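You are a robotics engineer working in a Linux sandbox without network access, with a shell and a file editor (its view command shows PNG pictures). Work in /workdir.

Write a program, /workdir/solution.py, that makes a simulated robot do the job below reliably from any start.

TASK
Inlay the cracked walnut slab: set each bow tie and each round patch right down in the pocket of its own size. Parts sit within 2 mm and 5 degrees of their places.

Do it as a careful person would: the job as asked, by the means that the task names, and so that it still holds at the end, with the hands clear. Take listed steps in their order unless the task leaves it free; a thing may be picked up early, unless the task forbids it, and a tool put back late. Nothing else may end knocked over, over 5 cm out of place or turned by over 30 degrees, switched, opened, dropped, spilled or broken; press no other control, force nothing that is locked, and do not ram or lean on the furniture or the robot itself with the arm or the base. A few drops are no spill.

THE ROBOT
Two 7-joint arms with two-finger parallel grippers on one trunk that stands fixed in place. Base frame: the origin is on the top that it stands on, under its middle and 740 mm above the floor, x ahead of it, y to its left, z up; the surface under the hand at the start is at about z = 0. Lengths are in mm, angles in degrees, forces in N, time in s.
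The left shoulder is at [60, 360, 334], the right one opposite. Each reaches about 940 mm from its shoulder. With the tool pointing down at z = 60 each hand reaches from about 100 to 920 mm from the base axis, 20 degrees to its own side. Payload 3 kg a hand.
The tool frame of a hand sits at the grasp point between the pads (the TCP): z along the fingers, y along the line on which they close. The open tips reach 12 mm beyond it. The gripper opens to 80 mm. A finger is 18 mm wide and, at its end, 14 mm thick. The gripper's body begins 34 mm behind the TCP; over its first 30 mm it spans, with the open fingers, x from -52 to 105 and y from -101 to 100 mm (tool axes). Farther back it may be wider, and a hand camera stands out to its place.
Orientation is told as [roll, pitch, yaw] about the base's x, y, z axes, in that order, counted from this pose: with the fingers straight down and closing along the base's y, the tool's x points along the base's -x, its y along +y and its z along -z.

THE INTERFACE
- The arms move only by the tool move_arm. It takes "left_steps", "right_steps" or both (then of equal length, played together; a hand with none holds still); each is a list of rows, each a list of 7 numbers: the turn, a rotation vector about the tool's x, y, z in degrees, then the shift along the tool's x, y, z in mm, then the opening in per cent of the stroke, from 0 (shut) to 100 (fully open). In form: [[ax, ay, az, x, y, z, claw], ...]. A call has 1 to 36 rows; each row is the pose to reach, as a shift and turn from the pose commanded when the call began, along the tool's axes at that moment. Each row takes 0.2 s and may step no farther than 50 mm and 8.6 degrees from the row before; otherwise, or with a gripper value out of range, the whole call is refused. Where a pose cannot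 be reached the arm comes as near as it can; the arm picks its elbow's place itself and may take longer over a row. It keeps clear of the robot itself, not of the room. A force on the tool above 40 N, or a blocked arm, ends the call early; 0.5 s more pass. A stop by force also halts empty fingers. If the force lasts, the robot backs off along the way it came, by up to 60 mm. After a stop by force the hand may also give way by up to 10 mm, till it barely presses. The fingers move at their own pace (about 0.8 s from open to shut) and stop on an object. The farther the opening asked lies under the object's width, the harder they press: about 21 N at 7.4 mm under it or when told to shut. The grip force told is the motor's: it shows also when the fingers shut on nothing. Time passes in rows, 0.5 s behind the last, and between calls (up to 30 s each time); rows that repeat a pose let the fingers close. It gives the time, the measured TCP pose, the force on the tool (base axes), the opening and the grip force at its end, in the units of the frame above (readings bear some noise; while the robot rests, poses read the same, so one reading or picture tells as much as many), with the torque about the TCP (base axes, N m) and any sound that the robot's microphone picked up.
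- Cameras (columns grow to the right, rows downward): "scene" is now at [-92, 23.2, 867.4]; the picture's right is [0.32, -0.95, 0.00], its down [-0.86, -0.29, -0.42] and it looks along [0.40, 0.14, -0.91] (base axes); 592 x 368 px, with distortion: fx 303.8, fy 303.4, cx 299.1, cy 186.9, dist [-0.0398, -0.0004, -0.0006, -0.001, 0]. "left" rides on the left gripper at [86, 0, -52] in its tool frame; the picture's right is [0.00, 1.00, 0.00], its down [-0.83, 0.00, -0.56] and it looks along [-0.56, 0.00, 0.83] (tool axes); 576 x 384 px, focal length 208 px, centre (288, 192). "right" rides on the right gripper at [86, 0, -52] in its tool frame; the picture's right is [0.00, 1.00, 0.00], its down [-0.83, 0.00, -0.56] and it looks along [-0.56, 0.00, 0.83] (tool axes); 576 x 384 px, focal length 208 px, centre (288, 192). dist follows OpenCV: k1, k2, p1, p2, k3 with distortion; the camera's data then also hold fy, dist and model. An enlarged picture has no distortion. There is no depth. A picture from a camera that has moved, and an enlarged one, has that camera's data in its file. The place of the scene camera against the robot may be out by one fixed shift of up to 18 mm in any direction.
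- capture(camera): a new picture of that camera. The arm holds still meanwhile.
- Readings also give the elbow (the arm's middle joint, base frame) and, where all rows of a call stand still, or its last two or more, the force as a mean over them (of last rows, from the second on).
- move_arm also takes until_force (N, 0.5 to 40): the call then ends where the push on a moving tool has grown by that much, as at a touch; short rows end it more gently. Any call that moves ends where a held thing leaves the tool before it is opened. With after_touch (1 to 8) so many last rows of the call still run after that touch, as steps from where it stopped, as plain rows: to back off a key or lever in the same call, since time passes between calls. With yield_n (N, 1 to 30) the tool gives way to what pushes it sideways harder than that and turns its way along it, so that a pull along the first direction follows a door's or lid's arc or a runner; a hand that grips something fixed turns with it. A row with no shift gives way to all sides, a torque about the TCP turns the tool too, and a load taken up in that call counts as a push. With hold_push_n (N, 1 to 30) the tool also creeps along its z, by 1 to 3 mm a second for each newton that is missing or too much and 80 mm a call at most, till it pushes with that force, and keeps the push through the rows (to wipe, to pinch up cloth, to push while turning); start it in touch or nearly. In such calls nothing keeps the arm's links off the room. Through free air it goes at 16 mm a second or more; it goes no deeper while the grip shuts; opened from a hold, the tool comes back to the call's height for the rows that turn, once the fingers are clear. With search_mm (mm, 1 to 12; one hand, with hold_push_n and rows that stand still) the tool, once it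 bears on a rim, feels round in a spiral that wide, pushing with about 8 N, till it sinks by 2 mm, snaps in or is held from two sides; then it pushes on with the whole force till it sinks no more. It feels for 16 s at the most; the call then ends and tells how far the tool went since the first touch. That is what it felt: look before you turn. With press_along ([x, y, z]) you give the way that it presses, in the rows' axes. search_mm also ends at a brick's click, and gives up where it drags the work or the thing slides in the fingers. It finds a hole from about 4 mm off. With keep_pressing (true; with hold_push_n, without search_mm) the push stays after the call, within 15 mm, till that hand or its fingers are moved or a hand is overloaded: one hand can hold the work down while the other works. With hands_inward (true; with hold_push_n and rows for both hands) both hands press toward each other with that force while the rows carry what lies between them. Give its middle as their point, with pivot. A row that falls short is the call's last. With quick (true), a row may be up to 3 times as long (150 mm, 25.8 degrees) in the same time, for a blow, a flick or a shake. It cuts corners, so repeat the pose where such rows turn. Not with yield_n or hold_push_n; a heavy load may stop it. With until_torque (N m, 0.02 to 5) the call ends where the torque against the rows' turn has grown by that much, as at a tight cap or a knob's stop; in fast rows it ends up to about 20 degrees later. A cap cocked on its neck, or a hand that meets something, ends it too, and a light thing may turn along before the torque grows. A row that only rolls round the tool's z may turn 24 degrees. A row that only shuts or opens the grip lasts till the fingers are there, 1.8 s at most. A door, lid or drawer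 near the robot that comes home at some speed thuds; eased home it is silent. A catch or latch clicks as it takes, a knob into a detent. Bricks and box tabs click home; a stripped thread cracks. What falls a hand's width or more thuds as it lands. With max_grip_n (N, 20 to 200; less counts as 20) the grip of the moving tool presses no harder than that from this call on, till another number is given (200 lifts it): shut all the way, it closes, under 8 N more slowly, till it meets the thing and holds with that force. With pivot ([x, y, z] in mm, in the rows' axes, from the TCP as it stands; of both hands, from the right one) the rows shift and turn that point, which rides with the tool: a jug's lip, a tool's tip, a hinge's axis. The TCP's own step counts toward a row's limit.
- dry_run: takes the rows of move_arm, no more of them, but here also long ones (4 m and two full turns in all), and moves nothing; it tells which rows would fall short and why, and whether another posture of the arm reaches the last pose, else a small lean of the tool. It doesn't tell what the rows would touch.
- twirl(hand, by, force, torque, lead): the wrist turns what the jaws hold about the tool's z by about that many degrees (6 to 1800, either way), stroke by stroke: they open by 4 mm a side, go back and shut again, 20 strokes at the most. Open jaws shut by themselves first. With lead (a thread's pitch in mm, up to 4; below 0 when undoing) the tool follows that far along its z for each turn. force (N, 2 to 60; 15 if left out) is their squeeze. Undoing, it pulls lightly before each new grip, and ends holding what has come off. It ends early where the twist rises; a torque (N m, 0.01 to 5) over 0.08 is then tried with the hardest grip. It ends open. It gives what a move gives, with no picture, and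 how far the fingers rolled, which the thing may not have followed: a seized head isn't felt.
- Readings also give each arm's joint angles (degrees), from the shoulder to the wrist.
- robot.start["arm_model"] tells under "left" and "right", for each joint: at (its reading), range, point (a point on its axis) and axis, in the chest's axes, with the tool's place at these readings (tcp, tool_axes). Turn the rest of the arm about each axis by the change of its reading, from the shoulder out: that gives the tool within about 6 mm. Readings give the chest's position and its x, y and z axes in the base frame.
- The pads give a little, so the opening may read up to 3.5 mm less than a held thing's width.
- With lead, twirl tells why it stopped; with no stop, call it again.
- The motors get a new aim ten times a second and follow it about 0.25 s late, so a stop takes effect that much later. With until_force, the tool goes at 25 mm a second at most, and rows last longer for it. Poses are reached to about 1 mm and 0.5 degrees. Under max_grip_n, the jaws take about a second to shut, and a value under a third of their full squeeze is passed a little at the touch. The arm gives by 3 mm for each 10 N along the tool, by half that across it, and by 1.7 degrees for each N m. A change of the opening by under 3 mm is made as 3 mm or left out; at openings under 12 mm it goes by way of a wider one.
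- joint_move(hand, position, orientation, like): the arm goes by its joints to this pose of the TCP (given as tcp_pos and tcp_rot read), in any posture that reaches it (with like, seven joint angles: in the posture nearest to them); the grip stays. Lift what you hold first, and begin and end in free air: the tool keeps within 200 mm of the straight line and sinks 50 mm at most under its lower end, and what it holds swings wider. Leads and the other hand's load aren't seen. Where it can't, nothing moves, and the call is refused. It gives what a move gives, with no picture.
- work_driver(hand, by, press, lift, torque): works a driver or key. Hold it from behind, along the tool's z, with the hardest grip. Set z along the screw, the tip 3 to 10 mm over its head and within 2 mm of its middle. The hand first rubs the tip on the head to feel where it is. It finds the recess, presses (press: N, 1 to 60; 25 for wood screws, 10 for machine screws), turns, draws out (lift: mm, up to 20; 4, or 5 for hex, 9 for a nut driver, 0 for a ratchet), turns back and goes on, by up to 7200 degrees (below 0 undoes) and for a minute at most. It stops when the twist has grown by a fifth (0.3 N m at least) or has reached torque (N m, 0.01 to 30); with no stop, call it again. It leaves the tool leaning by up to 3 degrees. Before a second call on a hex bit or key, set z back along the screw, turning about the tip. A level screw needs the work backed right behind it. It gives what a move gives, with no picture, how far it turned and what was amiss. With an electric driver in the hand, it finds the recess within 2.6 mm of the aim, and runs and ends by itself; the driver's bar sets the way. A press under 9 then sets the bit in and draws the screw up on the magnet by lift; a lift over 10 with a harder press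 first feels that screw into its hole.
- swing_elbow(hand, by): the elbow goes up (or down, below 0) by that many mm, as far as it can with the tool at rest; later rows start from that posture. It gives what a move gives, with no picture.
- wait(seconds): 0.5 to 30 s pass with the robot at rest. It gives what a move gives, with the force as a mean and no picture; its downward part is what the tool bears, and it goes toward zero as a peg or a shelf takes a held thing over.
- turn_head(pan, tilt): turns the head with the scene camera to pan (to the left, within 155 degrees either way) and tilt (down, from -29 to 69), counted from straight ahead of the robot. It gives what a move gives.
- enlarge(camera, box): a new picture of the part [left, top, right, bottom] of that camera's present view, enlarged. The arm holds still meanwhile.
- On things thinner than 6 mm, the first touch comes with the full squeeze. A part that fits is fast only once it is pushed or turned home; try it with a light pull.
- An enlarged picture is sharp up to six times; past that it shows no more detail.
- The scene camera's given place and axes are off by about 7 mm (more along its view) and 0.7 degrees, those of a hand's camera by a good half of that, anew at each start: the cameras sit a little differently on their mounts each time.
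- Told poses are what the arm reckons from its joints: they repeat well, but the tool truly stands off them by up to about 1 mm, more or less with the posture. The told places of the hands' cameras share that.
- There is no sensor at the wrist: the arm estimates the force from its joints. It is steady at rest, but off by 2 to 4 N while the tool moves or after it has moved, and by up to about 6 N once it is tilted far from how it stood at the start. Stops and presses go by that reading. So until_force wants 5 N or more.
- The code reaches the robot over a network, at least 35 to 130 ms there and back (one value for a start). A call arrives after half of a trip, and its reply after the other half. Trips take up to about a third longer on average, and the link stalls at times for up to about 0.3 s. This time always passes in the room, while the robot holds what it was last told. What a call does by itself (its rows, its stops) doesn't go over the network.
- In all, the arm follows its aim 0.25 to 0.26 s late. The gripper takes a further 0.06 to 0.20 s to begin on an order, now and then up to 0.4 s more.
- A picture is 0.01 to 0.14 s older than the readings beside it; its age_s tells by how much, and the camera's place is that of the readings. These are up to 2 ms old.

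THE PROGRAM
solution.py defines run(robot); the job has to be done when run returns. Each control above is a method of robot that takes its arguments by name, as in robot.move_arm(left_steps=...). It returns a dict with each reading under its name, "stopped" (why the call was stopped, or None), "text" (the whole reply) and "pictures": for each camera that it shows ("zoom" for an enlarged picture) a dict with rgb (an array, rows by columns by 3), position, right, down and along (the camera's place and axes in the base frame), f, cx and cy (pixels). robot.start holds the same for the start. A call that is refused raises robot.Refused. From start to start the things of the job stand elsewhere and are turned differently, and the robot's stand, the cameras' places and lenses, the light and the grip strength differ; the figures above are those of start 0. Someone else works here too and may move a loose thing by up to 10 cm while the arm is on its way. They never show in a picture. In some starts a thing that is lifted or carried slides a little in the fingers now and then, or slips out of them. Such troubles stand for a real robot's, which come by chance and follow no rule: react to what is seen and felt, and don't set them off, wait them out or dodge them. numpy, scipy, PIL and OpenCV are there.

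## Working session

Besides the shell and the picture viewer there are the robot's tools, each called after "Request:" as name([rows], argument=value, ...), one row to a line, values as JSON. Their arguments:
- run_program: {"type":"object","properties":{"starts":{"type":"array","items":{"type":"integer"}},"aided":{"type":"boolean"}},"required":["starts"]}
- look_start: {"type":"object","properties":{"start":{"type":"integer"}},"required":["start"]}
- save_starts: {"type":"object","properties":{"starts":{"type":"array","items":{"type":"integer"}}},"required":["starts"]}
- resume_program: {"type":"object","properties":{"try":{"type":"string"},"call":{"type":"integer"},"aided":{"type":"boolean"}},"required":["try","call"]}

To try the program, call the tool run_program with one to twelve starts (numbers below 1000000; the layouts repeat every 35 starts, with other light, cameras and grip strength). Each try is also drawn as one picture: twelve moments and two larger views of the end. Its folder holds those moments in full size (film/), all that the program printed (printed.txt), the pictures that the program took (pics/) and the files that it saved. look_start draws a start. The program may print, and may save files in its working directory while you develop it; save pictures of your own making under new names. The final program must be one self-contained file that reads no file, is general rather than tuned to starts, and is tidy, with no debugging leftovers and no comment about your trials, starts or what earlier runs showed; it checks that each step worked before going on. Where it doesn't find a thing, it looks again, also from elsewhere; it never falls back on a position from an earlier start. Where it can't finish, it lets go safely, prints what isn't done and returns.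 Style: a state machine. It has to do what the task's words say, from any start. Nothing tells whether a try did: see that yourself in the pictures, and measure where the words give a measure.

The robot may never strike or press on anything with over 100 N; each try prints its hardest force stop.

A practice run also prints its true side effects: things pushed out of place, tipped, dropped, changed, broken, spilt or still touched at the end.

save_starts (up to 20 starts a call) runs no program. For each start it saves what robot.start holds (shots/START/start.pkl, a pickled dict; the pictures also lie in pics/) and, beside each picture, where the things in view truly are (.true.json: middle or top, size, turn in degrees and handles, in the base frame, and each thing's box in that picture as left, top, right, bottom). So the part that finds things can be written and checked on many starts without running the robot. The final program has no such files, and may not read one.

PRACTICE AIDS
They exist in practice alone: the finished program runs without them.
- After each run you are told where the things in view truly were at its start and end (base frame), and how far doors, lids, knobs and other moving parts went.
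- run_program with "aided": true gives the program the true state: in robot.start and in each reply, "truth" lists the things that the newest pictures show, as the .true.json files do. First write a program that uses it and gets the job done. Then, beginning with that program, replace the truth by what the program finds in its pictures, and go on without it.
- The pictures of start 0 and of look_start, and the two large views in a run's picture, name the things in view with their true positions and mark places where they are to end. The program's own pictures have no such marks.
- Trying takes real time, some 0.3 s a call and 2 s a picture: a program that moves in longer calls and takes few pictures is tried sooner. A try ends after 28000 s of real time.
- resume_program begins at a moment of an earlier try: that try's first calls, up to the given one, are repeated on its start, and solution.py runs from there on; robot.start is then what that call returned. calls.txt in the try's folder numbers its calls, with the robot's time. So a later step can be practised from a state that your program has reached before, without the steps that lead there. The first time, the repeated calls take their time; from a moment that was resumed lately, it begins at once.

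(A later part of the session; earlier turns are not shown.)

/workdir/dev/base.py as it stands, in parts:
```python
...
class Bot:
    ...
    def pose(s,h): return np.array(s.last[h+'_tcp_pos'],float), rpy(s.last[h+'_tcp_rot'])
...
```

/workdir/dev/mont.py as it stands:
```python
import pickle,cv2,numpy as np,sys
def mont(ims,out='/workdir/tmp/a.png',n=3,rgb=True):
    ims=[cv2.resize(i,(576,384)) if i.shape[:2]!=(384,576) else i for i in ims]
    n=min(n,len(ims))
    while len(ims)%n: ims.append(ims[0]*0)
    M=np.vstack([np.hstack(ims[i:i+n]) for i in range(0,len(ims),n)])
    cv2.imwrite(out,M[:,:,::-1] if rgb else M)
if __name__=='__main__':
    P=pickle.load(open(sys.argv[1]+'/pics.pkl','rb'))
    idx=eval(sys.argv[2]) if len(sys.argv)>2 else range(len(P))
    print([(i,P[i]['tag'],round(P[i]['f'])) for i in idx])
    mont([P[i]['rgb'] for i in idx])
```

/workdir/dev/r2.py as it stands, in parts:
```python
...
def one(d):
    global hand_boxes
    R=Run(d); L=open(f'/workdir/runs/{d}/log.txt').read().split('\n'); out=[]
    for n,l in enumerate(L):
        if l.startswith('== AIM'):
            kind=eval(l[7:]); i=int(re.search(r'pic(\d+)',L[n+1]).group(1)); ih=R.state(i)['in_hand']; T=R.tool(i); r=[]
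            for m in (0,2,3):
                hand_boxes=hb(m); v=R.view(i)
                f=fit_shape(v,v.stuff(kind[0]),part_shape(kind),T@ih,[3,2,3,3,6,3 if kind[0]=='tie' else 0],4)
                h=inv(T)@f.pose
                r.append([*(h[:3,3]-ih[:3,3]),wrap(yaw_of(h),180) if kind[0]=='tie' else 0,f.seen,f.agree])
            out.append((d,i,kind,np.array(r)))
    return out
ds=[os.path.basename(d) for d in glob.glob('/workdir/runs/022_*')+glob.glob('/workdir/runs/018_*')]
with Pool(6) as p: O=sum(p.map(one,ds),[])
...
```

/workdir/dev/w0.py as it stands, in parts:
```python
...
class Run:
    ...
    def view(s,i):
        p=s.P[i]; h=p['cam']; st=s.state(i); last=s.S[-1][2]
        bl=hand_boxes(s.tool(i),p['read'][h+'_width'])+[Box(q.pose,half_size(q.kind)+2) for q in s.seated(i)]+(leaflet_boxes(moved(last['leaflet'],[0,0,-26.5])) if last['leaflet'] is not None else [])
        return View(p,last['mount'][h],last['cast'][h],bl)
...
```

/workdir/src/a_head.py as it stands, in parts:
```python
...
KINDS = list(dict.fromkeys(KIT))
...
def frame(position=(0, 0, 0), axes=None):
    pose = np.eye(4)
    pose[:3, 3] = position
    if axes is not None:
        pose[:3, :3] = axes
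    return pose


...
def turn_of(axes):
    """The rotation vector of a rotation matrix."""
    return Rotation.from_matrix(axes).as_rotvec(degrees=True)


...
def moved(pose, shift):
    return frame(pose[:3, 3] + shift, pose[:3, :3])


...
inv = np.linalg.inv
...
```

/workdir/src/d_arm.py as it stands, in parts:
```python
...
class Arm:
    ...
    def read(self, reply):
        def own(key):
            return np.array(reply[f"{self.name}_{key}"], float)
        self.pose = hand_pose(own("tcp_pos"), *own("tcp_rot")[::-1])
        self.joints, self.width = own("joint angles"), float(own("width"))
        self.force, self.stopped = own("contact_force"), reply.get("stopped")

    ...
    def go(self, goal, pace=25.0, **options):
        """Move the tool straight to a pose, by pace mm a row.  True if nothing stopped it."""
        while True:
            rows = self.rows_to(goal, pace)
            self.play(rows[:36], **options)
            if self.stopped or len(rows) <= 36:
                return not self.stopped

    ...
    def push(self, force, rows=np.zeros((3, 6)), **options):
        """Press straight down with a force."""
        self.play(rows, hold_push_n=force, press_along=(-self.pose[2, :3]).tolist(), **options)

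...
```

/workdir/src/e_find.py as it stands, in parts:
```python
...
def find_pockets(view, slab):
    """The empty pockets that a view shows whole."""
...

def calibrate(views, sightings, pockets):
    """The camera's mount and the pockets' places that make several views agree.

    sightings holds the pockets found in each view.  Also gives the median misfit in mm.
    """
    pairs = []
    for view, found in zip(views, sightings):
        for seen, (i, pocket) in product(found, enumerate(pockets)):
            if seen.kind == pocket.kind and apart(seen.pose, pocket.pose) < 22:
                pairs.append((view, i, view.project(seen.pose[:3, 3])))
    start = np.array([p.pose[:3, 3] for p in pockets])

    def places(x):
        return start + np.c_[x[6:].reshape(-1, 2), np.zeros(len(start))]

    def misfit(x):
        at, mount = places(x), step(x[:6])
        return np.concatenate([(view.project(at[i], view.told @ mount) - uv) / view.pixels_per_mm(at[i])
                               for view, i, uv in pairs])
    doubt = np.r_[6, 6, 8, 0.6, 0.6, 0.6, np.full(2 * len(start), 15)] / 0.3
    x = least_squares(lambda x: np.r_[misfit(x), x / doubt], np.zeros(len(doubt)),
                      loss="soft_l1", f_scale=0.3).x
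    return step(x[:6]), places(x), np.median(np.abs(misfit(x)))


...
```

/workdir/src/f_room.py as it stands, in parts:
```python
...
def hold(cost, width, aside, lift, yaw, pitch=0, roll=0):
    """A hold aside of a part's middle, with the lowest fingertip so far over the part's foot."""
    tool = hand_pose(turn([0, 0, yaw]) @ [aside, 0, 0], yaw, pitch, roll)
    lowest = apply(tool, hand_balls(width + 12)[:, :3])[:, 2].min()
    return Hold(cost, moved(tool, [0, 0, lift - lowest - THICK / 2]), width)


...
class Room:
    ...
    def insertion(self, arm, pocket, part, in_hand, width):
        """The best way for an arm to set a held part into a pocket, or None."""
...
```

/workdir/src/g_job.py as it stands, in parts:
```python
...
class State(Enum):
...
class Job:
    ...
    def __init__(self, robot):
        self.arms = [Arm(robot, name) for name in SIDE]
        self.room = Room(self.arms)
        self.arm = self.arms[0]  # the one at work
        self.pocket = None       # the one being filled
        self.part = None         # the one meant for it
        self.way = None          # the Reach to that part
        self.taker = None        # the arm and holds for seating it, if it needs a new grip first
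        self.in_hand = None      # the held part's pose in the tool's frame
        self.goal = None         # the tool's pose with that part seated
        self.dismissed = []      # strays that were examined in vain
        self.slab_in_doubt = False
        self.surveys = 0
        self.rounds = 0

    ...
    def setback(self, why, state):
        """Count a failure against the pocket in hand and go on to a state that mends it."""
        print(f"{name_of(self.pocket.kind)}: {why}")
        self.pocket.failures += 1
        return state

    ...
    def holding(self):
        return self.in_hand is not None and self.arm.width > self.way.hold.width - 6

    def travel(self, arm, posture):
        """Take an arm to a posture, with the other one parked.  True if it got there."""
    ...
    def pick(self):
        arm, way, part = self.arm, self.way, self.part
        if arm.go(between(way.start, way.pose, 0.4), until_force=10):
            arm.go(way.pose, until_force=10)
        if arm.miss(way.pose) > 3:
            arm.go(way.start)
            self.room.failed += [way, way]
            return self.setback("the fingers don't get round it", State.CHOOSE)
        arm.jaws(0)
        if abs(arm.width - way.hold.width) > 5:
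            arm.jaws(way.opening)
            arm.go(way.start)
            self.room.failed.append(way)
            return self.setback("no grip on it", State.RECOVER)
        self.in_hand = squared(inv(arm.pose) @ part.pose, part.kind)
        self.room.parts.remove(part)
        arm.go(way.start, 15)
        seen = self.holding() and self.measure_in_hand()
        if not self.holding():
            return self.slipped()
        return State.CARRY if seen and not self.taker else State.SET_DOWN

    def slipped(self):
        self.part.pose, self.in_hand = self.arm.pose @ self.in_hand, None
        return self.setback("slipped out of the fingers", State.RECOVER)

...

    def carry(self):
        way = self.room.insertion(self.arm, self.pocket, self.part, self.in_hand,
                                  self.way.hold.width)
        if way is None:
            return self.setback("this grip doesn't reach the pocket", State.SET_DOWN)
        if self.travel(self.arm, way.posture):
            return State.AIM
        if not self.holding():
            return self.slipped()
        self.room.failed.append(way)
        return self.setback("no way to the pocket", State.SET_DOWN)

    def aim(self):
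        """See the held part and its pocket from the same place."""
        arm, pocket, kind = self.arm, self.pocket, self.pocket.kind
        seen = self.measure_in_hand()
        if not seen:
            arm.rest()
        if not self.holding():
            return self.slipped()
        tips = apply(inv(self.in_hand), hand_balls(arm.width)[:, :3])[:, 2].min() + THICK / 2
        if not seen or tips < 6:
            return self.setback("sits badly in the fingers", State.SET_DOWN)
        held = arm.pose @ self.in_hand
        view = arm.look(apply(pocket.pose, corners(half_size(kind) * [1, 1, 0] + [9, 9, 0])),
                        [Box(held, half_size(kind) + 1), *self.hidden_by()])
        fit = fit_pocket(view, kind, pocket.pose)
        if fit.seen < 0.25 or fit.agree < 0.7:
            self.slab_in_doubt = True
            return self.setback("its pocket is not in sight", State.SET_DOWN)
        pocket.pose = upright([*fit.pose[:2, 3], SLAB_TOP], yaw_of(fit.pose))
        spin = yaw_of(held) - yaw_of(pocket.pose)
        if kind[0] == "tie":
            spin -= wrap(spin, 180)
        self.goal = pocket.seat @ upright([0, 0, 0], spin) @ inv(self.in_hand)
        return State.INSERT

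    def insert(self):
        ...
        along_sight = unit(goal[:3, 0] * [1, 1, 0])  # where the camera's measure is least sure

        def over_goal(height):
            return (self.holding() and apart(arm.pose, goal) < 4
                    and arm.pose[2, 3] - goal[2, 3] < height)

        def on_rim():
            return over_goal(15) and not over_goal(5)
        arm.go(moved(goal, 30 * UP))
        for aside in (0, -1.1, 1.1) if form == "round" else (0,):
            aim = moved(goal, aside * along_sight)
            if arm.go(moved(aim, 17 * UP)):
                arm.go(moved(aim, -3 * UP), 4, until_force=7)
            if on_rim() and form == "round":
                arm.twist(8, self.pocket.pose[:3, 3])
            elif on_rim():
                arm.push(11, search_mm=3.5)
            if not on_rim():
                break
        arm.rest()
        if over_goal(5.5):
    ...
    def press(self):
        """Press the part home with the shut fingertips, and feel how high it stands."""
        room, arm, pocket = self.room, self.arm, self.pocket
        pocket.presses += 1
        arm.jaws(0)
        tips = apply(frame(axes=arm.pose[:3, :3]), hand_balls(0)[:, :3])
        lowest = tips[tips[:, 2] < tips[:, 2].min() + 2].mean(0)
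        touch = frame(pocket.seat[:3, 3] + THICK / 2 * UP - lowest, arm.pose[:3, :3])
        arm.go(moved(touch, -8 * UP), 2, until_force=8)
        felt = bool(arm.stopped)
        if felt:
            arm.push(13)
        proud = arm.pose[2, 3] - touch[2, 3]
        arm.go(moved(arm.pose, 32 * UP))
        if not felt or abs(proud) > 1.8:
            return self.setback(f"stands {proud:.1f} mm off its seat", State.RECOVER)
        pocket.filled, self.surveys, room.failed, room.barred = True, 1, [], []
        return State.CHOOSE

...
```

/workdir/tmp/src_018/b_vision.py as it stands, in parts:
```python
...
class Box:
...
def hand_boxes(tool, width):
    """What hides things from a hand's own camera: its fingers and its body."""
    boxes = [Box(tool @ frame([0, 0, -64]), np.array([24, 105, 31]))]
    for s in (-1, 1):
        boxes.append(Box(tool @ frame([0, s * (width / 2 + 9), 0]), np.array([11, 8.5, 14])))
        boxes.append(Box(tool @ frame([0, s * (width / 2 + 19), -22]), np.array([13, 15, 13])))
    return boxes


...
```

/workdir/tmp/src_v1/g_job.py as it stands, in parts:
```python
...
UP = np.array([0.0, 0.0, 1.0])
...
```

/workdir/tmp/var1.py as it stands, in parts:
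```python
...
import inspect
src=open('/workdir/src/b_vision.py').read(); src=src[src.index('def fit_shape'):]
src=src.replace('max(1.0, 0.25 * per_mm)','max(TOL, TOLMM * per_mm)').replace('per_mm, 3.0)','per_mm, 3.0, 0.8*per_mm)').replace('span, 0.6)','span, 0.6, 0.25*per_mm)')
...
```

```bash
cd /workdir; python3 - <<'E'
import re
def sub(f,a,b):
    s=open(f).read(); assert s.count(a)==1,(f,a,s.count(a)); open(f,'w').write(s.replace(a,b))
sub('src/b_vision.py',"frame([0, s * (width / 2 + 9), 0]), np.array([11, 8.5, 14])","frame([0, s * (width / 2 + 8), 0]), np.array([11, 9.5, 14])")
g='src/g_job.py'
sub(g,'''        self.goal = None         # the tool's pose with that part seated
''','''        self.entry = None        # the Reach to the pocket
        self.goal = None         # the tool's pose with the held part seated
''')
sub(g,'''    def carry(self):
        way = self.room.insertion(self.arm, self.pocket, self.part, self.in_hand,
                                  self.way.hold.width)
        if way is None:
            return self.setback("this grip doesn't reach the pocket", State.SET_DOWN)
        if self.travel(self.arm, way.posture):
            return State.AIM
        if not self.holding():
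            return self.slipped()
        self.room.failed.append(way)
        return self.setback("no way to the pocket", State.SET_DOWN)
''','''    def carry(self):
        self.entry = self.room.insertion(self.arm, self.pocket, self.part, self.in_hand,
                                         self.way.hold.width)
        if self.entry is None:
            return self.setback("this grip doesn't reach the pocket", State.SET_DOWN)
        if self.travel(self.arm, self.entry.posture):
            return State.AIM
        return self.try_again("no way to the pocket")

    def try_again(self, why):
        """Come at the pocket another way; every third time, with a new grip."""
        if not self.holding():
            return self.slipped()
        self.room.failed.append(self.entry)
        return self.setback(why, State.SET_DOWN if self.pocket.failures % 3 == 2 else State.CARRY)
''')
sub(g,'''        if fit.seen < 0.25 or fit.agree < 0.7:
            self.slab_in_doubt = True
''','''        if fit.seen < 0.25 or fit.agree < 0.64:
            self.slab_in_doubt = True
            self.room.failed.append(self.entry)
''')
sub(g,'''        arm.go(moved(goal, 30 * UP))
        for aside in (0, -1.1, 1.1) if form == "round" else (0,):
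            aim = moved(goal, aside * along_sight)
            if arm.go(moved(aim, 17 * UP)):
''','''        arm.go(moved(goal, 30 * UP))
        for aside in (0, -1.1, 1.1) if form == "round" else (0,):
            aim = moved(goal, aside * along_sight)
            if self.holding() and arm.go(moved(aim, 17 * UP), 7, until_force=12):
''')
sub(g,'''        if not self.holding():
            return self.slipped()
        again = State.SET_DOWN if self.pocket.failures % 3 == 2 else State.CARRY
        return self.setback("didn't go in", again)
''','''        return self.try_again("didn't go in")
''')
sub(g,'''        if felt:
            arm.push(13)
        proud''','''        for _ in range(4 if felt else 0):
            height = arm.pose[2, 3]
            arm.push(13)
            if arm.stopped or height - arm.pose[2, 3] < 0.7:
                break
        proud''')
E
cat dev/build.sh; cat dev/evalset.py | head -60; ls shots | wc -l
```

```text
#!/bin/bash
# dev/build.sh [dev] : concatenate src/ into solution.py; with "dev" the logging wrapper is appended
cd /workdir; cat src/[a-g]_*.py > solution.py
[ "$1" = dev ] && cat dev/log.py $2 >> solution.py
python3 -m py_compile solution.py && wc -l solution.py
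exec(open('/workdir/dev/w0.py').read())
if len(sys.argv)>1 and sys.argv[1]!='-': exec(open(sys.argv[1]).read())
C=pickle.load(open('/workdir/tmp/set.pkl','rb')); RR={}; out={}; rng=np.random.default_rng(0); last=None
for g,d,i,kind,pose in C:
    if d not in RR: RR={d:Run(d)}
    if last!=(d,i): v=RR[d].view(i); last=(d,i)
    guess=moved(pose,np.r_[rng.uniform(-2,2,2),0])
    if g.startswith('hand'): f=fit_shape(v,v.stuff(kind[0]),part_shape(kind),guess,[3,2,3,3,6,3 if kind[0]=='tie' else 0],4)
    else: f=fit_part(v,Part(kind,guess),6 if g=='approach' else 4)
    wrong=max([fit_part(v,Part(k,guess)).agree for k in KINDS if k[0]==kind[0] and k!=kind and abs(k[1]-kind[1])<=12]) if g=='survey' else 0
    out.setdefault((g,kind[0]),[]).append((round(f.agree,2),round(f.agree-wrong,2),round(apart(f.pose,pose),1),d[2:],i,kind[1]))
for k,L in sorted(out.items()):
    a=np.array([x[:3] for x in L]); print(k,len(L),'agree',np.percentile(a[:,0],[0,10,50]).round(2),'margin',np.percentile(a[:,1],[0,10,50]).round(2),'dist',np.percentile(a[:,2],[50,90,100]).round(1))
    print('    ',[(float(x[0]),float(x[1]))+x[3:] for x in sorted(L,key=lambda x:x[1])[:4]])
if len(sys.argv)>2:
    W=sorted([(x[1] if k[0]=='survey' else x[0]-.45,k,x) for k,L in out.items() for x in L])[:12]; ims=[]
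    for _,k,x in W:
        g,d,i,kind,pose=next(c for c in C if c[0]==k[0] and c[1][2:]==x[3] and c[2]==x[4] and c[3][1]==x[5]); v=Run(d).view(i)
        f=fit_shape(v,v.stuff(kind[0]),part_shape(kind),pose,[3,2,3,3,6,3],4) if g.startswith('hand') else fit_part(v,Part(kind,pose),5)
        uv=v.project(apply(f.pose,corners(half_size(kind)+4))); c=uv.mean(0); h=np.ptp(uv,axis=0).max()/2; z=int(np.ceil(140/h))
        im=overlay(v,kind,f.pose,z); m=cv2.resize(np.uint8(np.dstack([v.stuff(kind[0])]*3)*255),None,fx=z,fy=z)
        cr=lambda im:cv2.resize(cv2.getRectSubPix(im,(int(2*h*z),)*2,tuple(map(float,c*z))),(280,280))
        im=np.hstack([cr(im),cr(m)]); cv2.putText(im,f'{g} {x[3]} {i} {x[0]} {x[1]}',(3,15),0,.5,(255,255,0)); ims.append(im)
    save(ims,3)
35
```

```bash
cd /workdir; cat > dev/r3.py <<'E'
exec(open('/workdir/dev/w0.py').read())
import re,os
from multiprocessing import Pool
np.set_printoptions(suppress=True,precision=2,linewidth=200)
def one(d):
    R=Run(d); names=[n for n,k,s in R.S]; c=names.index('calibrate'); a,b=R.S[c-1][1],R.S[c][1]
    st=R.S[c-1][2]; slab=Box(st['slab'],np.array([235,133,19.5])); out=[]
    v=R.view(a-1); v.pose=v.told; v.blockers=v.blockers[:5]
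    pockets=sorted(find_pockets(v,slab),key=lambda p:KINDS.index(p.kind)); out.append(len(pockets))
    for h in ('right','left'):
        views=[R.view(i) for i in range(a,b) if R.P[i]['cam']==h]
        for v in views: v.pose=v.told; v.blockers=v.blockers[:5]
        for _ in range(2):
            s=[find_pockets(v,slab) for v in views]
            m,places,mis=calibrate(views,s,pockets)
            for v in views: v.pose=v.told@m
            for p,q in zip(pockets,places): p.pose=frame(q,p.pose[:3,:3])
        dm=inv(R.S[c][2]['mount'][h])@m
        out.append(([len(x) for x in s],round(mis,3),np.r_[dm[:3,3],turn_of(dm[:3,:3])].round(2).tolist()))
    old=re.findall(r'calib (\[.*?\]) misfit ([\d.]+)',open(f'/workdir/runs/{d}/log.txt').read())[1::2]
    return d,out,old
ds=[os.path.basename(d) for d in glob.glob('/workdir/runs/022_*')]
with Pool(2) as p:
    for r in p.map(one,ds): print(*r)
E
time python3 dev/r3.py | sed 's/np.float64//g'
```

```text
022_start4 [13, ([13, 6, 8, 8, 9, 5], (0.079), [-0.37, 0.29, 0.66, 0.07, 0.05, 0.02]), ([13, 6, 8, 8, 9, 6], (0.127), [-0.54, 0.0, 0.49, -0.03, 0.11, -0.07])] [('[13, 6, 8, 8, 9, 5]', '0.148'), ('[13, 6, 8, 8, 9, 6]', '0.157')]
022_start8 [13, ([13, 8, 7, 7, 7, 4], (0.074), [0.04, 0.17, 0.36, 0.04, -0.0, 0.03]), ([13, 7, 7, 7, 7, 4], (0.095), [0.23, -0.31, -0.18, -0.06, -0.04, -0.0])] [('[13, 9, 7, 7, 7, 5]', '0.078'), ('[13, 8, 7, 7, 7, 4]', '0.09')]
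022_start18 [13, ([13, 9, 7, 7, 7, 4], (0.192), [0.07, 0.03, -0.05, 0.01, 0.01, -0.02]), ([13, 8, 7, 7, 7, 5], (0.103), [-0.21, -0.24, -0.16, -0.08, 0.06, -0.06])] [('[13, 8, 7, 7, 7, 4]', '0.156'), ('[13, 8, 7, 7, 7, 5]', '0.098')]
022_start7 [13, ([13, 7, 8, 8, 9, 6], (0.138), [0.07, 0.06, 0.12, 0.0, 0.0, -0.04]), ([13, 4, 8, 10, 10, 6], (0.12), [-0.2, -0.09, -0.45, -0.03, 0.04, -0.04])] [('[13, 8, 8, 9, 10, 6]', '0.155'), ('[13, 5, 8, 10, 10, 5]', '0.139')]
022_start24 [13, ([13, 4, 8, 8, 8, 5], (0.179), [0.88, 0.29, -0.3, 0.05, -0.13, -0.1]), ([13, 4, 8, 7, 8, 5], (0.156), [0.19, 0.26, 0.4, 0.1, -0.0, -0.1])] [('[13, 4, 8, 8, 8, 5]', '0.22'), ('[13, 4, 8, 8, 8, 5]', '0.141')]
022_start21 [13, ([13, 7, 9, 8, 9, 7], (0.14), [-0.21, 0.05, -0.09, -0.01, 0.03, 0.01]), ([13, 7, 9, 8, 8, 7], (0.161), [-0.16, 0.71, 0.55, 0.13, 0.05, 0.03])] [('[13, 7, 9, 8, 8, 7]', '0.148'), ('[13, 7, 9, 8, 8, 7]', '0.186')]
022_start26 [13, ([13, 6, 9, 8, 8, 5], (0.096), [0.31, -0.22, -0.38, -0.08, -0.05, 0.01]), ([13, 7, 9, 8, 8, 6], (0.139), [-0.37, 0.42, 0.05, 0.05, 0.09, 0.03])] [('[13, 7, 10, 8, 9, 5]', '0.135'), ('[13, 6, 9, 8, 8, 6]', '0.178')]
022_start25 [13, ([13, 5, 8, 8, 10, 6], (0.135), [-1.17, 0.28, 0.14, 0.01, 0.29, -0.04]), ([13, 4, 7, 8, 10, 6], (0.093), [-0.13, 0.1, 0.67, 0.01, 0.03, -0.07])] [('[13, 5, 8, 8, 10, 6]', '0.241'), ('[13, 4, 8, 8, 10, 6]', '0.13')]
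022_start14 [13, ([13, 7, 10, 8, 8, 7], (0.146), [0.53, 0.09, 0.25, -0.0, -0.15, 0.09]), ([13, 7, 9, 8, 8, 6], (0.16), [0.18, 0.45, 0.52, 0.05, -0.05, 0.06])] [('[13, 7, 10, 8, 9, 7]', '0.175'), ('[13, 7, 9, 8, 8, 7]', '0.292')]
022_start31 [13, ([13, 7, 9, 8, 8, 6], (0.112), [0.23, 0.48, 0.26, 0.09, -0.05, -0.01]), ([13, 7, 9, 8, 8, 8], (0.142), [0.01, -0.09, 0.16, -0.02, -0.02, 0.02])] [('[13, 7, 10, 8, 9, 6]', '0.126'), ('[13, 7, 9, 8, 8, 7]', '0.174')]
022_start34 [13, ([13, 8, 7, 8, 7, 4], (0.105), [0.47, 0.15, -0.03, 0.04, -0.11, 0.0]), ([13, 7, 7, 8, 7, 5], (0.076), [0.03, -0.02, 0.37, -0.03, -0.0, 0.09])] [('[13, 7, 7, 8, 7, 4]', '0.105'), ('[13, 8, 7, 9, 7, 5]', '0.097')]
022_start22 [13, ([13, 6, 9, 8, 8, 5], (0.091), [0.46, 0.02, 0.14, -0.02, -0.09, 0.03]), ([13, 7, 9, 8, 8, 7], (0.155), [-0.41, -0.16, 0.03, -0.02, 0.13, -0.07])] [('[13, 6, 9, 8, 8, 5]', '0.122'), ('[13, 6, 9, 8, 8, 6]', '0.163')]
real	2m12.298s
user	4m15.291s
sys	0m0.964s
```

```bash
cd /workdir; dev/build.sh dev; rm -rf tmp/src_023; cp -r src tmp/src_023
```

```text
2004 solution.py
```

Request:
run_program(starts=[36,40,44,45,47,51,52,55,62,63,67,68])

```text
start 36: the program ran to its end; ended at 628 s after 465 calls; force stops 0; side effects: none; picture: runs/023_start36/film.png
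truly, at the start (base frame, mm): maple bow tie middle [342.0, -177.0, 11.0], turned -91.0 degrees; maple bow tie middle [393.0, 465.0, 11.0], turned -95.0 degrees; maple bow tie middle [502.0, -175.0, 11.0], turned -82.0 degrees; maple bow tie middle [131.0, -99.0, 11.0], turned -118.0 degrees; maple bow tie middle [508.0, 490.0, 11.0], turned -81.0 degrees; maple bow tie middle [287.0, 491.0, 11.0], turned -113.0 degrees; maple bow tie middle [405.0, -146.0, 11.0], turned -71.0 degrees; round red patch middle [288.0, 552.0, 11.0], turned -89.0 degrees; round red patch middle [143.0, -206.0, 11.0], turned -31.0 degrees; round red patch middle [288.0, -145.0, 11.0], turned 40.0 degrees; round red patch middle [372.0, 584.0, 11.0], turned 25.0 degrees; leaflet middle [627.0, 98.0, 133.0], turned -90.0 degrees; cracked walnut slab middle [360.0, 160.0, 21.0], turned -90.0 degrees
truly, at the end (base frame, mm): maple bow tie middle [354.0, 358.0, 40.0], turned -176.0 degrees; maple bow tie middle [366.0, 298.0, 40.0], turned 172.0 degrees; maple bow tie middle [369.0, 242.0, 40.0], turned 7.0 degrees; maple bow tie middle [373.0, 188.0, 40.0], turned -5.0 degrees; maple bow tie middle [386.0, 134.0, 40.0], turned 10.0 degrees; maple bow tie middle [387.0, 83.0, 40.0], turned 168.0 degrees; maple bow tie middle [384.0, -16.0, 40.0], turned -15.0 degrees; maple bow tie middle [383.0, 32.0, 40.0], turned -172.0 degrees; round red patch middle [281.0, 291.0, 40.0], turned -29.0 degrees; round red patch middle [433.0, 25.0, 40.0], turned 88.0 degrees; round red patch middle [291.0, 111.0, 40.0], turned 40.0 degrees; round red patch middle [289.0, -29.0, 40.0], turned -35.0 degrees; round red patch middle [442.0, 265.0, 40.0], turned -148.0 degrees; cracked walnut slab middle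 [359.0, 160.0, 21.0], turned -90.0 degrees; leaflet middle [627.0, 98.0, 133.0], turned -90.0 degrees

start 40: the program ran to its end; ended at 673 s after 489 calls; force stops 0; side effects: none; picture: runs/023_start40/film.png
truly, at the start (base frame, mm): maple bow tie middle [341.0, -172.0, 11.0], turned -86.0 degrees; maple bow tie middle [247.0, 521.0, 11.0], turned -119.0 degrees; maple bow tie middle [402.0, 461.0, 11.0], turned -84.0 degrees; maple bow tie middle [501.0, -158.0, 11.0], turned -76.0 degrees; maple bow tie middle [206.0, -141.0, 11.0], turned -60.0 degrees; maple bow tie middle [469.0, 460.0, 11.0], turned -78.0 degrees; maple bow tie middle [345.0, 460.0, 11.0], turned -83.0 degrees; maple bow tie middle [280.0, -152.0, 11.0], turned -85.0 degrees; round red patch middle [320.0, 563.0, 11.0], turned -94.0 degrees; round red patch middle [134.0, -97.0, 11.0], turned -10.0 degrees; round red patch middle [457.0, -252.0, 11.0], turned -16.0 degrees; round red patch middle [390.0, 531.0, 11.0], turned 93.0 degrees; leaflet middle [622.0, 211.0, 133.0], turned -91.0 degrees; cracked walnut slab middle [360.0, 160.0, 21.0], turned -90.0 degrees
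truly, at the end (base frame, mm): maple bow tie middle [354.0, 357.0, 40.0], turned -176.0 degrees; maple bow tie middle [366.0, 298.0, 40.0], turned -8.0 degrees; maple bow tie middle [369.0, 242.0, 40.0], turned 7.0 degrees; maple bow tie middle [374.0, 188.0, 40.0], turned 175.0 degrees; maple bow tie middle [387.0, 134.0, 40.0], turned 10.0 degrees; maple bow tie middle [388.0, 82.0, 40.0], turned 168.0 degrees; maple bow tie middle [384.0, 32.0, 40.0], turned -172.0 degrees; maple bow tie middle [386.0, -16.0, 40.0], turned 165.0 degrees; round red patch middle [282.0, 290.0, 40.0], turned -125.0 degrees; round red patch middle [434.0, 25.0, 40.0], turned -10.0 degrees; round red patch middle [292.0, 110.0, 40.0], turned -17.0 degrees; round red patch middle [290.0, -30.0, 40.0], turned -56.0 degrees; round red patch middle [443.0, 265.0, 40.0], turned -42.0 degrees; cracked walnut slab middle [360.0, 160.0, 21.0], turned -90.0 degrees; leaflet middle [622.0, 211.0, 133.0], turned -91.0 degrees

start 44: the program ran to its end; ended at 660 s after 480 calls; force stops 1, the hardest at 40 N; side effects: none; picture: runs/023_start44/film.png
truly, at the start (base frame, mm): maple bow tie middle [325.0, -453.0, 11.0], turned -84.0 degrees; maple bow tie middle [157.0, 83.0, 11.0], turned -102.0 degrees; maple bow tie middle [387.0, 187.0, 11.0], turned -90.0 degrees; maple bow tie middle [439.0, -488.0, 11.0], turned -90.0 degrees; maple bow tie middle [463.0, 163.0, 11.0], turned -84.0 degrees; maple bow tie middle [293.0, 146.0, 11.0], turned -170.0 degrees; maple bow tie middle [480.0, -438.0, 11.0], turned -96.0 degrees; round red patch middle [238.0, 204.0, 11.0], turned -119.0 degrees; round red patch middle [388.0, -526.0, 11.0], turned 42.0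 degrees; round red patch middle [291.0, 201.0, 11.0], turned 36.0 degrees; round red patch middle [297.0, 305.0, 11.0], turned -97.0 degrees; leaflet middle [626.0, -195.0, 133.0], turned -96.0 degrees; cracked walnut slab middle [360.0, -140.0, 21.0], turned -90.0 degrees
truly, at the end (base frame, mm): maple bow tie middle [354.0, 57.0, 40.0], turned -176.0 degrees; maple bow tie middle [366.0, -2.0, 40.0], turned -8.0 degrees; maple bow tie middle [369.0, -58.0, 40.0], turned 7.0 degrees; maple bow tie middle [374.0, -112.0, 40.0], turned -5.0 degrees; maple bow tie middle [387.0, -166.0, 40.0], turned -170.0 degrees; maple bow tie middle [388.0, -218.0, 40.0], turned 168.0 degrees; maple bow tie middle [384.0, -268.0, 40.0], turned 8.0 degrees; maple bow tie middle [386.0, -316.0, 40.0], turned 165.0 degrees; round red patch middle [282.0, -10.0, 40.0], turned -149.0 degrees; round red patch middle [434.0, -275.0, 40.0], turned 76.0 degrees; round red patch middle [292.0, -190.0, 40.0], turned 132.0 degrees; round red patch middle [290.0, -330.0, 40.0], turned -144.0 degrees; round red patch middle [443.0, -35.0, 40.0], turned 22.0 degrees; cracked walnut slab middle [360.0, -140.0, 21.0], turned -90.0 degrees; leaflet middle [626.0, -195.0, 133.0], turned -96.0 degrees; short red strip middle [352.0, 647.0, 10.0], turned 0.0 degrees

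start 45: the program ran to its end; ended at 738 s after 550 calls; force stops 0; side effects: none; picture: runs/023_start45/film.png
truly, at the start (base frame, mm): maple bow tie middle [314.0, -165.0, 11.0], turned 86.0 degrees; maple bow tie middle [243.0, 501.0, 11.0], turned -78.0 degrees; maple bow tie middle [375.0, 469.0, 11.0], turned -91.0 degrees; maple bow tie middle [527.0, -215.0, 11.0], turned -166.0 degrees; maple bow tie middle [151.0, -30.0, 11.0], turned -88.0 degrees; maple bow tie middle [440.0, 478.0, 11.0], turned -96.0 degrees; maple bow tie middle [327.0, 489.0, 11.0], turned -104.0 degrees; maple bow tie middle [433.0, -141.0, 11.0], turned -86.0 degrees; round red patch middle [296.0, 591.0, 11.0], turned -98.0 degrees; round red patch middle [155.0, -195.0, 11.0], turned -81.0 degrees; round red patch middle [389.0, -146.0, 11.0], turned 24.0 degrees; round red patch middle [502.0, 580.0, 11.0], turned 99.0 degrees; leaflet middle [678.0, 108.0, 133.0], turned -90.0 degrees; cracked walnut slab middle [360.0, 160.0, 21.0], turned -90.0 degrees
truly, at the end (base frame, mm): maple bow tie middle [354.0, 357.0, 40.0], turned 4.0 degrees; maple bow tie middle [366.0, 298.0, 40.0], turned 172.0 degrees; maple bow tie middle [370.0, 242.0, 40.0], turned 7.0 degrees; maple bow tie middle [374.0, 188.0, 40.0], turned 175.0 degrees; maple bow tie middle [387.0, 134.0, 40.0], turned 10.0 degrees; maple bow tie middle [388.0, 82.0, 40.0], turned -12.0 degrees; maple bow tie middle [384.0, 32.0, 40.0], turned -172.0 degrees; maple bow tie middle [386.0, -16.0, 40.0], turned 165.0 degrees; round red patch middle [282.0, 290.0, 40.0], turned 142.0 degrees; round red patch middle [434.0, 25.0, 40.0], turned 76.0 degrees; round red patch middle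 [292.0, 110.0, 40.0], turned -6.0 degrees; round red patch middle [290.0, -30.0, 40.0], turned -141.0 degrees; round red patch middle [443.0, 265.0, 40.0], turned -7.0 degrees; cracked walnut slab middle [360.0, 160.0, 21.0], turned -90.0 degrees; leaflet middle [678.0, 108.0, 133.0], turned -90.0 degrees

start 47: the program ran to its end; ended at 801 s after 561 calls; force stops 0; side effects: none; picture: runs/023_start47/film.png
truly, at the start (base frame, mm): maple bow tie middle [321.0, -172.0, 11.0], turned -79.0 degrees; maple bow tie middle [225.0, 468.0, 11.0], turned -74.0 degrees; maple bow tie middle [403.0, 488.0, 11.0], turned -93.0 degrees; maple bow tie middle [512.0, -149.0, 11.0], turned -117.0 degrees; maple bow tie middle [182.0, -161.0, 11.0], turned -149.0 degrees; maple bow tie middle [453.0, 483.0, 11.0], turned -92.0 degrees; maple bow tie middle [315.0, 467.0, 11.0], turned -78.0 degrees; maple bow tie middle [430.0, -151.0, 11.0], turned -101.0 degrees; round red patch middle [313.0, 592.0, 11.0], turned -59.0 degrees; round red patch middle [251.0, -230.0, 11.0], turned -11.0 degrees; round red patch middle [439.0, -256.0, 11.0], turned 43.0 degrees; round red patch middle [294.0, 525.0, 11.0], turned 87.0 degrees; leaflet middle [642.0, 276.0, 133.0], turned -82.0 degrees; cracked walnut slab middle [360.0, 160.0, 21.0], turned -90.0 degrees
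truly, at the end (base frame, mm):

start 51: the program ran to its end; ended at 793 s after 578 calls; force stops 0; side effects: none; picture: runs/023_start51/film.png
truly, at the start (base frame, mm): maple bow tie middle [321.0, -160.0, 11.0], turned -88.0 degrees; maple bow tie middle [387.0, 481.0, 11.0], turned -102.0 degrees; maple bow tie middle [465.0, -143.0, 11.0], turned -93.0 degrees; maple bow tie middle [182.0, -116.0, 11.0], turned -78.0 degrees; maple bow tie middle [546.0, 435.0, 11.0], turned -106.0 degrees; maple bow tie middle [326.0, 447.0, 11.0], turned -94.0 degrees; maple bow tie middle [376.0, -151.0, 11.0], turned -117.0 degrees; round red patch middle [298.0, 531.0, 11.0], turned -77.0 degrees; round red patch middle [248.0, -224.0, 11.0], turned -53.0 degrees; round red patch middle [399.0, -214.0, 11.0], turned -19.0 degrees; round red patch middle [495.0, 497.0, 11.0], turned 68.0 degrees; leaflet middle [670.0, 47.0, 133.0], turned -91.0 degrees; cracked walnut slab middle [360.0, 160.0, 21.0], turned -90.0 degrees
truly, at the end (base frame, mm): maple bow tie middle [354.0, 357.0, 40.0], turned -176.0 degrees; maple bow tie middle [366.0, 298.0, 40.0], turned -8.0 degrees; maple bow tie middle [374.0, 188.0, 40.0], turned -5.0 degrees; maple bow tie middle [369.0, 242.0, 40.0], turned 7.0 degrees; maple bow tie middle [387.0, 134.0, 40.0], turned 10.0 degrees; maple bow tie middle [388.0, 82.0, 40.0], turned -12.0 degrees; maple bow tie middle [384.0, 32.0, 40.0], turned -172.0 degrees; maple bow tie middle [386.0, -16.0, 40.0], turned -15.0 degrees; round red patch middle [282.0, 290.0, 40.0], turned -64.0 degrees; round red patch middle [434.0, 25.0, 40.0], turned -53.0 degrees; round red patch middle [292.0, 110.0, 40.0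], turned 73.0 degrees; round red patch middle [290.0, -30.0, 40.0], turned 40.0 degrees; round red patch middle [443.0, 265.0, 40.0], turned 74.0 degrees; cracked walnut slab middle [360.0, 160.0, 21.0], turned -90.0 degrees; leaflet middle [670.0, 47.0, 133.0], turned -91.0 degrees

start 52: the program ran to its end; ended at 735 s after 543 calls; force stops 0; side effects: none; picture: runs/023_start52/film.png
truly, at the start (base frame, mm): maple bow tie middle [325.0, -207.0, 11.0], turned -73.0 degrees; maple bow tie middle [379.0, 495.0, 11.0], turned -91.0 degrees; maple bow tie middle [478.0, -145.0, 11.0], turned -134.0 degrees; maple bow tie middle [183.0, -111.0, 11.0], turned -98.0 degrees; maple bow tie middle [434.0, 515.0, 11.0], turned -85.0 degrees; maple bow tie middle [325.0, 483.0, 11.0], turned -99.0 degrees; maple bow tie middle [404.0, -145.0, 11.0], turned -101.0 degrees; round red patch middle [326.0, 581.0, 11.0], turned -118.0 degrees; round red patch middle [181.0, -220.0, 11.0], turned -21.0 degrees; round red patch middle [445.0, -227.0, 11.0], turned 42.0 degrees; round red patch middle [514.0, 556.0, 11.0], turned 44.0 degrees; round red patch middle [277.0, 458.0, 11.0], turned 3.0 degrees; leaflet middle [646.0, 196.0, 133.0], turned -99.0 degrees; cracked walnut slab middle [360.0, 160.0, 21.0], turned -90.0 degrees
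truly, at the end (base frame, mm): maple bow tie middle [354.0, 357.0, 40.0], turned 4.0 degrees; maple bow tie middle [366.0, 298.0, 40.0], turned -8.0 degrees; maple bow tie middle [369.0, 242.0, 40.0], turned 7.0 degrees; maple bow tie middle [374.0, 188.0, 40.0], turned -5.0 degrees; maple bow tie middle [388.0, 82.0, 40.0], turned -12.0 degrees; maple bow tie middle [387.0, 134.0, 40.0], turned -170.0 degrees; maple bow tie middle [384.0, 32.0, 40.0], turned 8.0 degrees; maple bow tie middle [386.0, -16.0, 40.0], turned 165.0 degrees; round red patch middle [282.0, 290.0, 40.0], turned -178.0 degrees; round red patch middle [434.0, 25.0, 40.0], turned -52.0 degrees; round red patch middle [292.0, 110.0, 40.0], turned 12.0 degrees; round red patch middle [290.0, -30.0, 40.0], turned -16.0 degrees; round red patch middle [443.0, 265.0, 40.0], turned -177.0 degrees; cracked walnut slab middle [360.0, 160.0, 21.0], turned -90.0 degrees; leaflet middle [646.0, 196.0, 133.0], turned -99.0 degrees

start 55: the program ran to its end; ended at 682 s after 510 calls; force stops 0; side effects: none; picture: runs/023_start55/film.png
truly, at the start (base frame, mm): maple bow tie middle [337.0, -517.0, 11.0], turned -85.0 degrees; maple bow tie middle [158.0, 139.0, 11.0], turned -74.0 degrees; maple bow tie middle [393.0, 191.0, 11.0], turned -65.0 degrees; maple bow tie middle [552.0, -345.0, 11.0], turned -109.0 degrees; maple bow tie middle [482.0, 200.0, 11.0], turned -75.0 degrees; maple bow tie middle [330.0, 203.0, 11.0], turned -117.0 degrees; maple bow tie middle [441.0, -446.0, 11.0], turned -103.0 degrees; round red patch middle [313.0, 286.0, 11.0], turned -63.0 degrees; round red patch middle [504.0, -534.0, 11.0], turned 13.0 degrees; round red patch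 middle [385.0, 279.0, 11.0], turned 66.0 degrees; round red patch middle [239.0, 327.0, 11.0], turned -59.0 degrees; leaflet middle [637.0, -73.0, 133.0], turned -92.0 degrees; cracked walnut slab middle [360.0, -140.0, 21.0], turned -90.0 degrees
truly, at the end (base frame, mm): maple bow tie middle [354.0, 57.0, 40.0], turned 4.0 degrees; maple bow tie middle [366.0, -2.0, 40.0], turned -8.0 degrees; maple bow tie middle [374.0, -112.0, 40.0], turned 175.0 degrees; maple bow tie middle [370.0, -58.0, 40.0], turned -173.0 degrees; maple bow tie middle [388.0, -218.0, 40.0], turned -12.0 degrees; maple bow tie middle [387.0, -166.0, 40.0], turned -170.0 degrees; maple bow tie middle [386.0, -316.0, 40.0], turned 165.0 degrees; maple bow tie middle [384.0, -268.0, 40.0], turned -172.0 degrees; round red patch middle [282.0, -10.0, 40.0], turned -63.0 degrees; round red patch middle [434.0, -275.0, 40.0], turned 121.0 degrees; round red patch middle [292.0, -190.0, 40.0], turned 43.0 degrees; round red patch middle [290.0, -330.0, 40.0], turned -25.0 degrees; round red patch middle [443.0, -35.0, 40.0], turned 122.0 degrees; cracked walnut slab middle [360.0, -140.0, 21.0], turned -90.0 degrees; leaflet middle [637.0, -73.0, 133.0], turned -92.0 degrees; short red strip middle [352.0, 647.0, 10.0], turned 0.0 degrees

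start 62: the program ran to its end; ended at 600 s after 459 calls; force stops 1, the hardest at 41 N; side effects: none; picture: runs/023_start62/film.png
truly, at the start (base frame, mm): maple bow tie middle [323.0, -216.0, 11.0], turned -80.0 degrees; maple bow tie middle [398.0, 478.0, 11.0], turned -86.0 degrees; maple bow tie middle [475.0, -193.0, 11.0], turned -84.0 degrees; maple bow tie middle [144.0, -19.0, 11.0], turned -134.0 degrees; maple bow tie middle [456.0, 481.0, 11.0], turned -80.0 degrees; maple bow tie middle [319.0, 477.0, 11.0], turned -88.0 degrees; maple bow tie middle [385.0, -151.0, 11.0], turned -99.0 degrees; round red patch middle [327.0, 544.0, 11.0], turned -73.0 degrees; round red patch middle [237.0, -245.0, 11.0], turned -70.0 degrees; round red patch middle [410.0, -228.0, 11.0], turned 10.0 degrees; round red patch middle [447.0, 597.0, 11.0], turned 30.0 degrees; leaflet middle [641.0, 82.0, 133.0], turned -97.0 degrees; cracked walnut slab middle [360.0, 160.0, 21.0], turned -90.0 degrees
truly, at the end (base frame, mm): maple bow tie middle [354.0, 358.0, 40.0], turned 4.0 degrees; maple bow tie middle [365.0, 299.0, 40.0], turned 172.0 degrees; maple bow tie middle [369.0, 243.0, 40.0], turned 7.0 degrees; maple bow tie middle [373.0, 189.0, 40.0], turned -5.0 degrees; maple bow tie middle [385.0, 135.0, 40.0], turned 10.0 degrees; maple bow tie middle [387.0, 83.0, 40.0], turned 168.0 degrees; maple bow tie middle [381.0, 33.0, 40.0], turned -172.0 degrees; maple bow tie middle [383.0, -15.0, 40.0], turned 164.0 degrees; round red patch middle [281.0, 292.0, 40.0], turned 47.0 degrees; round red patch middle [431.0, 26.0, 40.0], turned -71.0 degrees; round red patch middle [290.0, 112.0, 40.0], turned 10.0 degrees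; round red patch middle [287.0, -28.0, 40.0], turned 180.0 degrees; round red patch middle [442.0, 266.0, 40.0], turned 108.0 degrees; cracked walnut slab middle [358.0, 161.0, 21.0], turned -90.0 degrees; leaflet middle [641.0, 82.0, 133.0], turned -97.0 degrees

start 63: the program ran to its end; ended at 658 s after 476 calls; force stops 0; side effects: none; picture: runs/023_start63/film.png
truly, at the start (base frame, mm): maple bow tie middle [333.0, -487.0, 11.0], turned -83.0 degrees; maple bow tie middle [137.0, 111.0, 11.0], turned -89.0 degrees; maple bow tie middle [398.0, 184.0, 11.0], turned -86.0 degrees; maple bow tie middle [482.0, -472.0, 11.0], turned -114.0 degrees; maple bow tie middle [508.0, 172.0, 11.0], turned -84.0 degrees; maple bow tie middle [341.0, 172.0, 11.0], turned -117.0 degrees; round red patch middle [253.0, 228.0, 11.0], turned -64.0 degrees; round red patch middle [420.0, -516.0, 11.0], turned -16.0 degrees; round red patch middle [320.0, 256.0, 11.0], turned 40.0 degrees; round red patch middle [150.0, 199.0, 11.0], turned 109.0 degrees; leaflet middle [660.0, -102.0, 133.0], turned -87.0 degrees; cracked walnut slab middle [360.0, -140.0, 21.0], turned -90.0 degrees
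truly, at the end (base frame, mm): maple bow tie middle [354.0, 57.0, 40.0], turned -176.0 degrees; maple bow tie middle [366.0, -2.0, 40.0], turned 172.0 degrees; maple bow tie middle [369.0, -58.0, 40.0], turned 7.0 degrees; maple bow tie middle [374.0, -112.0, 40.0], turned 175.0 degrees; maple bow tie middle [387.0, -166.0, 40.0], turned 10.0 degrees; maple bow tie middle [388.0, -218.0, 40.0], turned 168.0 degrees; maple bow tie middle [386.0, -316.0, 40.0], turned 165.0 degrees; maple bow tie middle [383.0, -268.0, 40.0], turned -172.0 degrees; round red patch middle [282.0, -10.0, 40.0], turned -64.0 degrees; round red patch middle [434.0, -275.0, 40.0], turned 107.0 degrees; round red patch middle [292.0, -190.0, 40.0], turned 14.0 degrees; round red patch middle [290.0, -330.0, 40.0], turned -141.0 degrees; round red patch middle [443.0, -35.0, 40.0], turned -101.0 degrees; cracked walnut slab middle [360.0, -140.0, 21.0], turned -90.0 degrees; leaflet middle [660.0, -102.0, 133.0], turned -87.0 degrees; short red strip middle [352.0, 647.0, 10.0], turned 0.0 degrees

start 67: the program ran to its end; ended at 875 s after 600 calls; force stops 0; side effects: none; picture: runs/023_start67/film.png
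truly, at the start (base frame, mm): maple bow tie middle [308.0, -471.0, 11.0], turned -84.0 degrees; maple bow tie middle [217.0, 190.0, 11.0], turned -96.0 degrees; maple bow tie middle [388.0, 187.0, 11.0], turned -81.0 degrees; maple bow tie middle [478.0, -477.0, 11.0], turned -112.0 degrees; maple bow tie middle [441.0, 164.0, 11.0], turned -91.0 degrees; maple bow tie middle [292.0, 183.0, 11.0], turned -92.0 degrees; maple bow tie middle [410.0, -460.0, 11.0], turned -80.0 degrees; round red patch middle [319.0, 243.0, 11.0], turned -88.0 degrees; round red patch middle [341.0, -567.0, 11.0], turned 44.0 degrees; round red patch middle [468.0, 241.0, 11.0], turned 75.0 degrees; round red patch middle [151.0, 227.0, 11.0], turned -87.0 degrees; leaflet middle [623.0, -189.0, 133.0], turned -92.0 degrees; cracked walnut slab middle [360.0, -140.0, 21.0], turned -90.0 degrees
truly, at the end (base frame, mm): maple bow tie middle [354.0, 57.0, 40.0], turned 4.0 degrees; maple bow tie middle [366.0, -2.0, 40.0], turned -8.0 degrees; maple bow tie middle [369.0, -59.0, 40.0], turned 7.0 degrees; maple bow tie middle [374.0, -112.0, 40.0], turned -5.0 degrees; maple bow tie middle [388.0, -218.0, 40.0], turned -12.0 degrees; maple bow tie middle [387.0, -167.0, 40.0], turned -170.0 degrees; maple bow tie middle [383.0, -268.0, 40.0], turned 8.0 degrees; maple bow tie middle [385.0, -317.0, 40.0], turned -15.0 degrees; round red patch middle [282.0, -10.0, 40.0], turned -58.0 degrees; round red patch middle [433.0, -276.0, 40.0], turned -62.0 degrees; round red patch middle [291.0, -190.0, 40.0], turned 73.0 degrees; round red patch middle [385.0, -148.0, 49.0], turned 105.0 degrees; round red patch middle [289.0, -330.0, 40.0], turned 148.0 degrees; cracked walnut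 slab middle [359.0, -140.0, 21.0], turned -90.0 degrees; leaflet middle [623.0, -189.0, 133.0], turned -92.0 degrees; short red strip middle [352.0, 647.0, 10.0], turned 0.0 degrees

start 68: the program ran to its end; ended at 706 s after 535 calls; force stops 1, the hardest at 44 N; side effects: none; picture: runs/023_start68/film.png
truly, at the start (base frame, mm): maple bow tie middle [319.0, -225.0, 11.0], turned -84.0 degrees; maple bow tie middle [387.0, 466.0, 11.0], turned -83.0 degrees; maple bow tie middle [472.0, -190.0, 11.0], turned -90.0 degrees; maple bow tie middle [244.0, -138.0, 11.0], turned -90.0 degrees; maple bow tie middle [446.0, 460.0, 11.0], turned -73.0 degrees; maple bow tie middle [306.0, 494.0, 11.0], turned -89.0 degrees; maple bow tie middle [401.0, -155.0, 11.0], turned -108.0 degrees; round red patch middle [257.0, 513.0, 11.0], turned -136.0 degrees; round red patch middle [132.0, -200.0, 11.0], turned -15.0 degrees; round red patch middle [394.0, -265.0, 11.0], turned -5.0 degrees; round red patch middle [508.0, 492.0, 11.0], turned 94.0 degrees; round red patch middle [381.0, 567.0, 11.0], turned -9.0 degrees; leaflet middle [649.0, 91.0, 133.0], turned -94.0 degrees; cracked walnut slab middle [360.0, 160.0, 21.0], turned -90.0 degrees
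truly, at the end (base frame, mm): maple bow tie middle [354.0, 357.0, 40.0], turned 4.0 degrees; maple bow tie middle [366.0, 298.0, 40.0], turned -8.0 degrees; maple bow tie middle [369.0, 242.0, 40.0], turned 7.0 degrees; maple bow tie middle [374.0, 188.0, 40.0], turned 175.0 degrees; maple bow tie middle [387.0, 134.0, 40.0], turned -170.0 degrees; maple bow tie middle [388.0, 82.0, 40.0], turned 168.0 degrees; maple bow tie middle [386.0, -16.0, 40.0], turned 165.0 degrees; maple bow tie middle [384.0, 32.0, 40.0], turned -172.0 degrees; round red patch middle [282.0, 290.0, 40.0], turned 164.0 degrees; round red patch middle [434.0, 25.0, 40.0], turned 105.0 degrees; round red patch middle [292.0, 110.0, 40.0], turned -125.0 degrees; round red patch middle [443.0, 265.0, 40.0], turned 124.0 degrees; round red patch middle [290.0, -30.0, 40.0], turned 21.0 degrees; cracked walnut slab middle [360.0, 160.0, 21.0], turned -90.0 degrees; leaflet middle [649.0, 91.0, 133.0], turned -94.0 degrees
```

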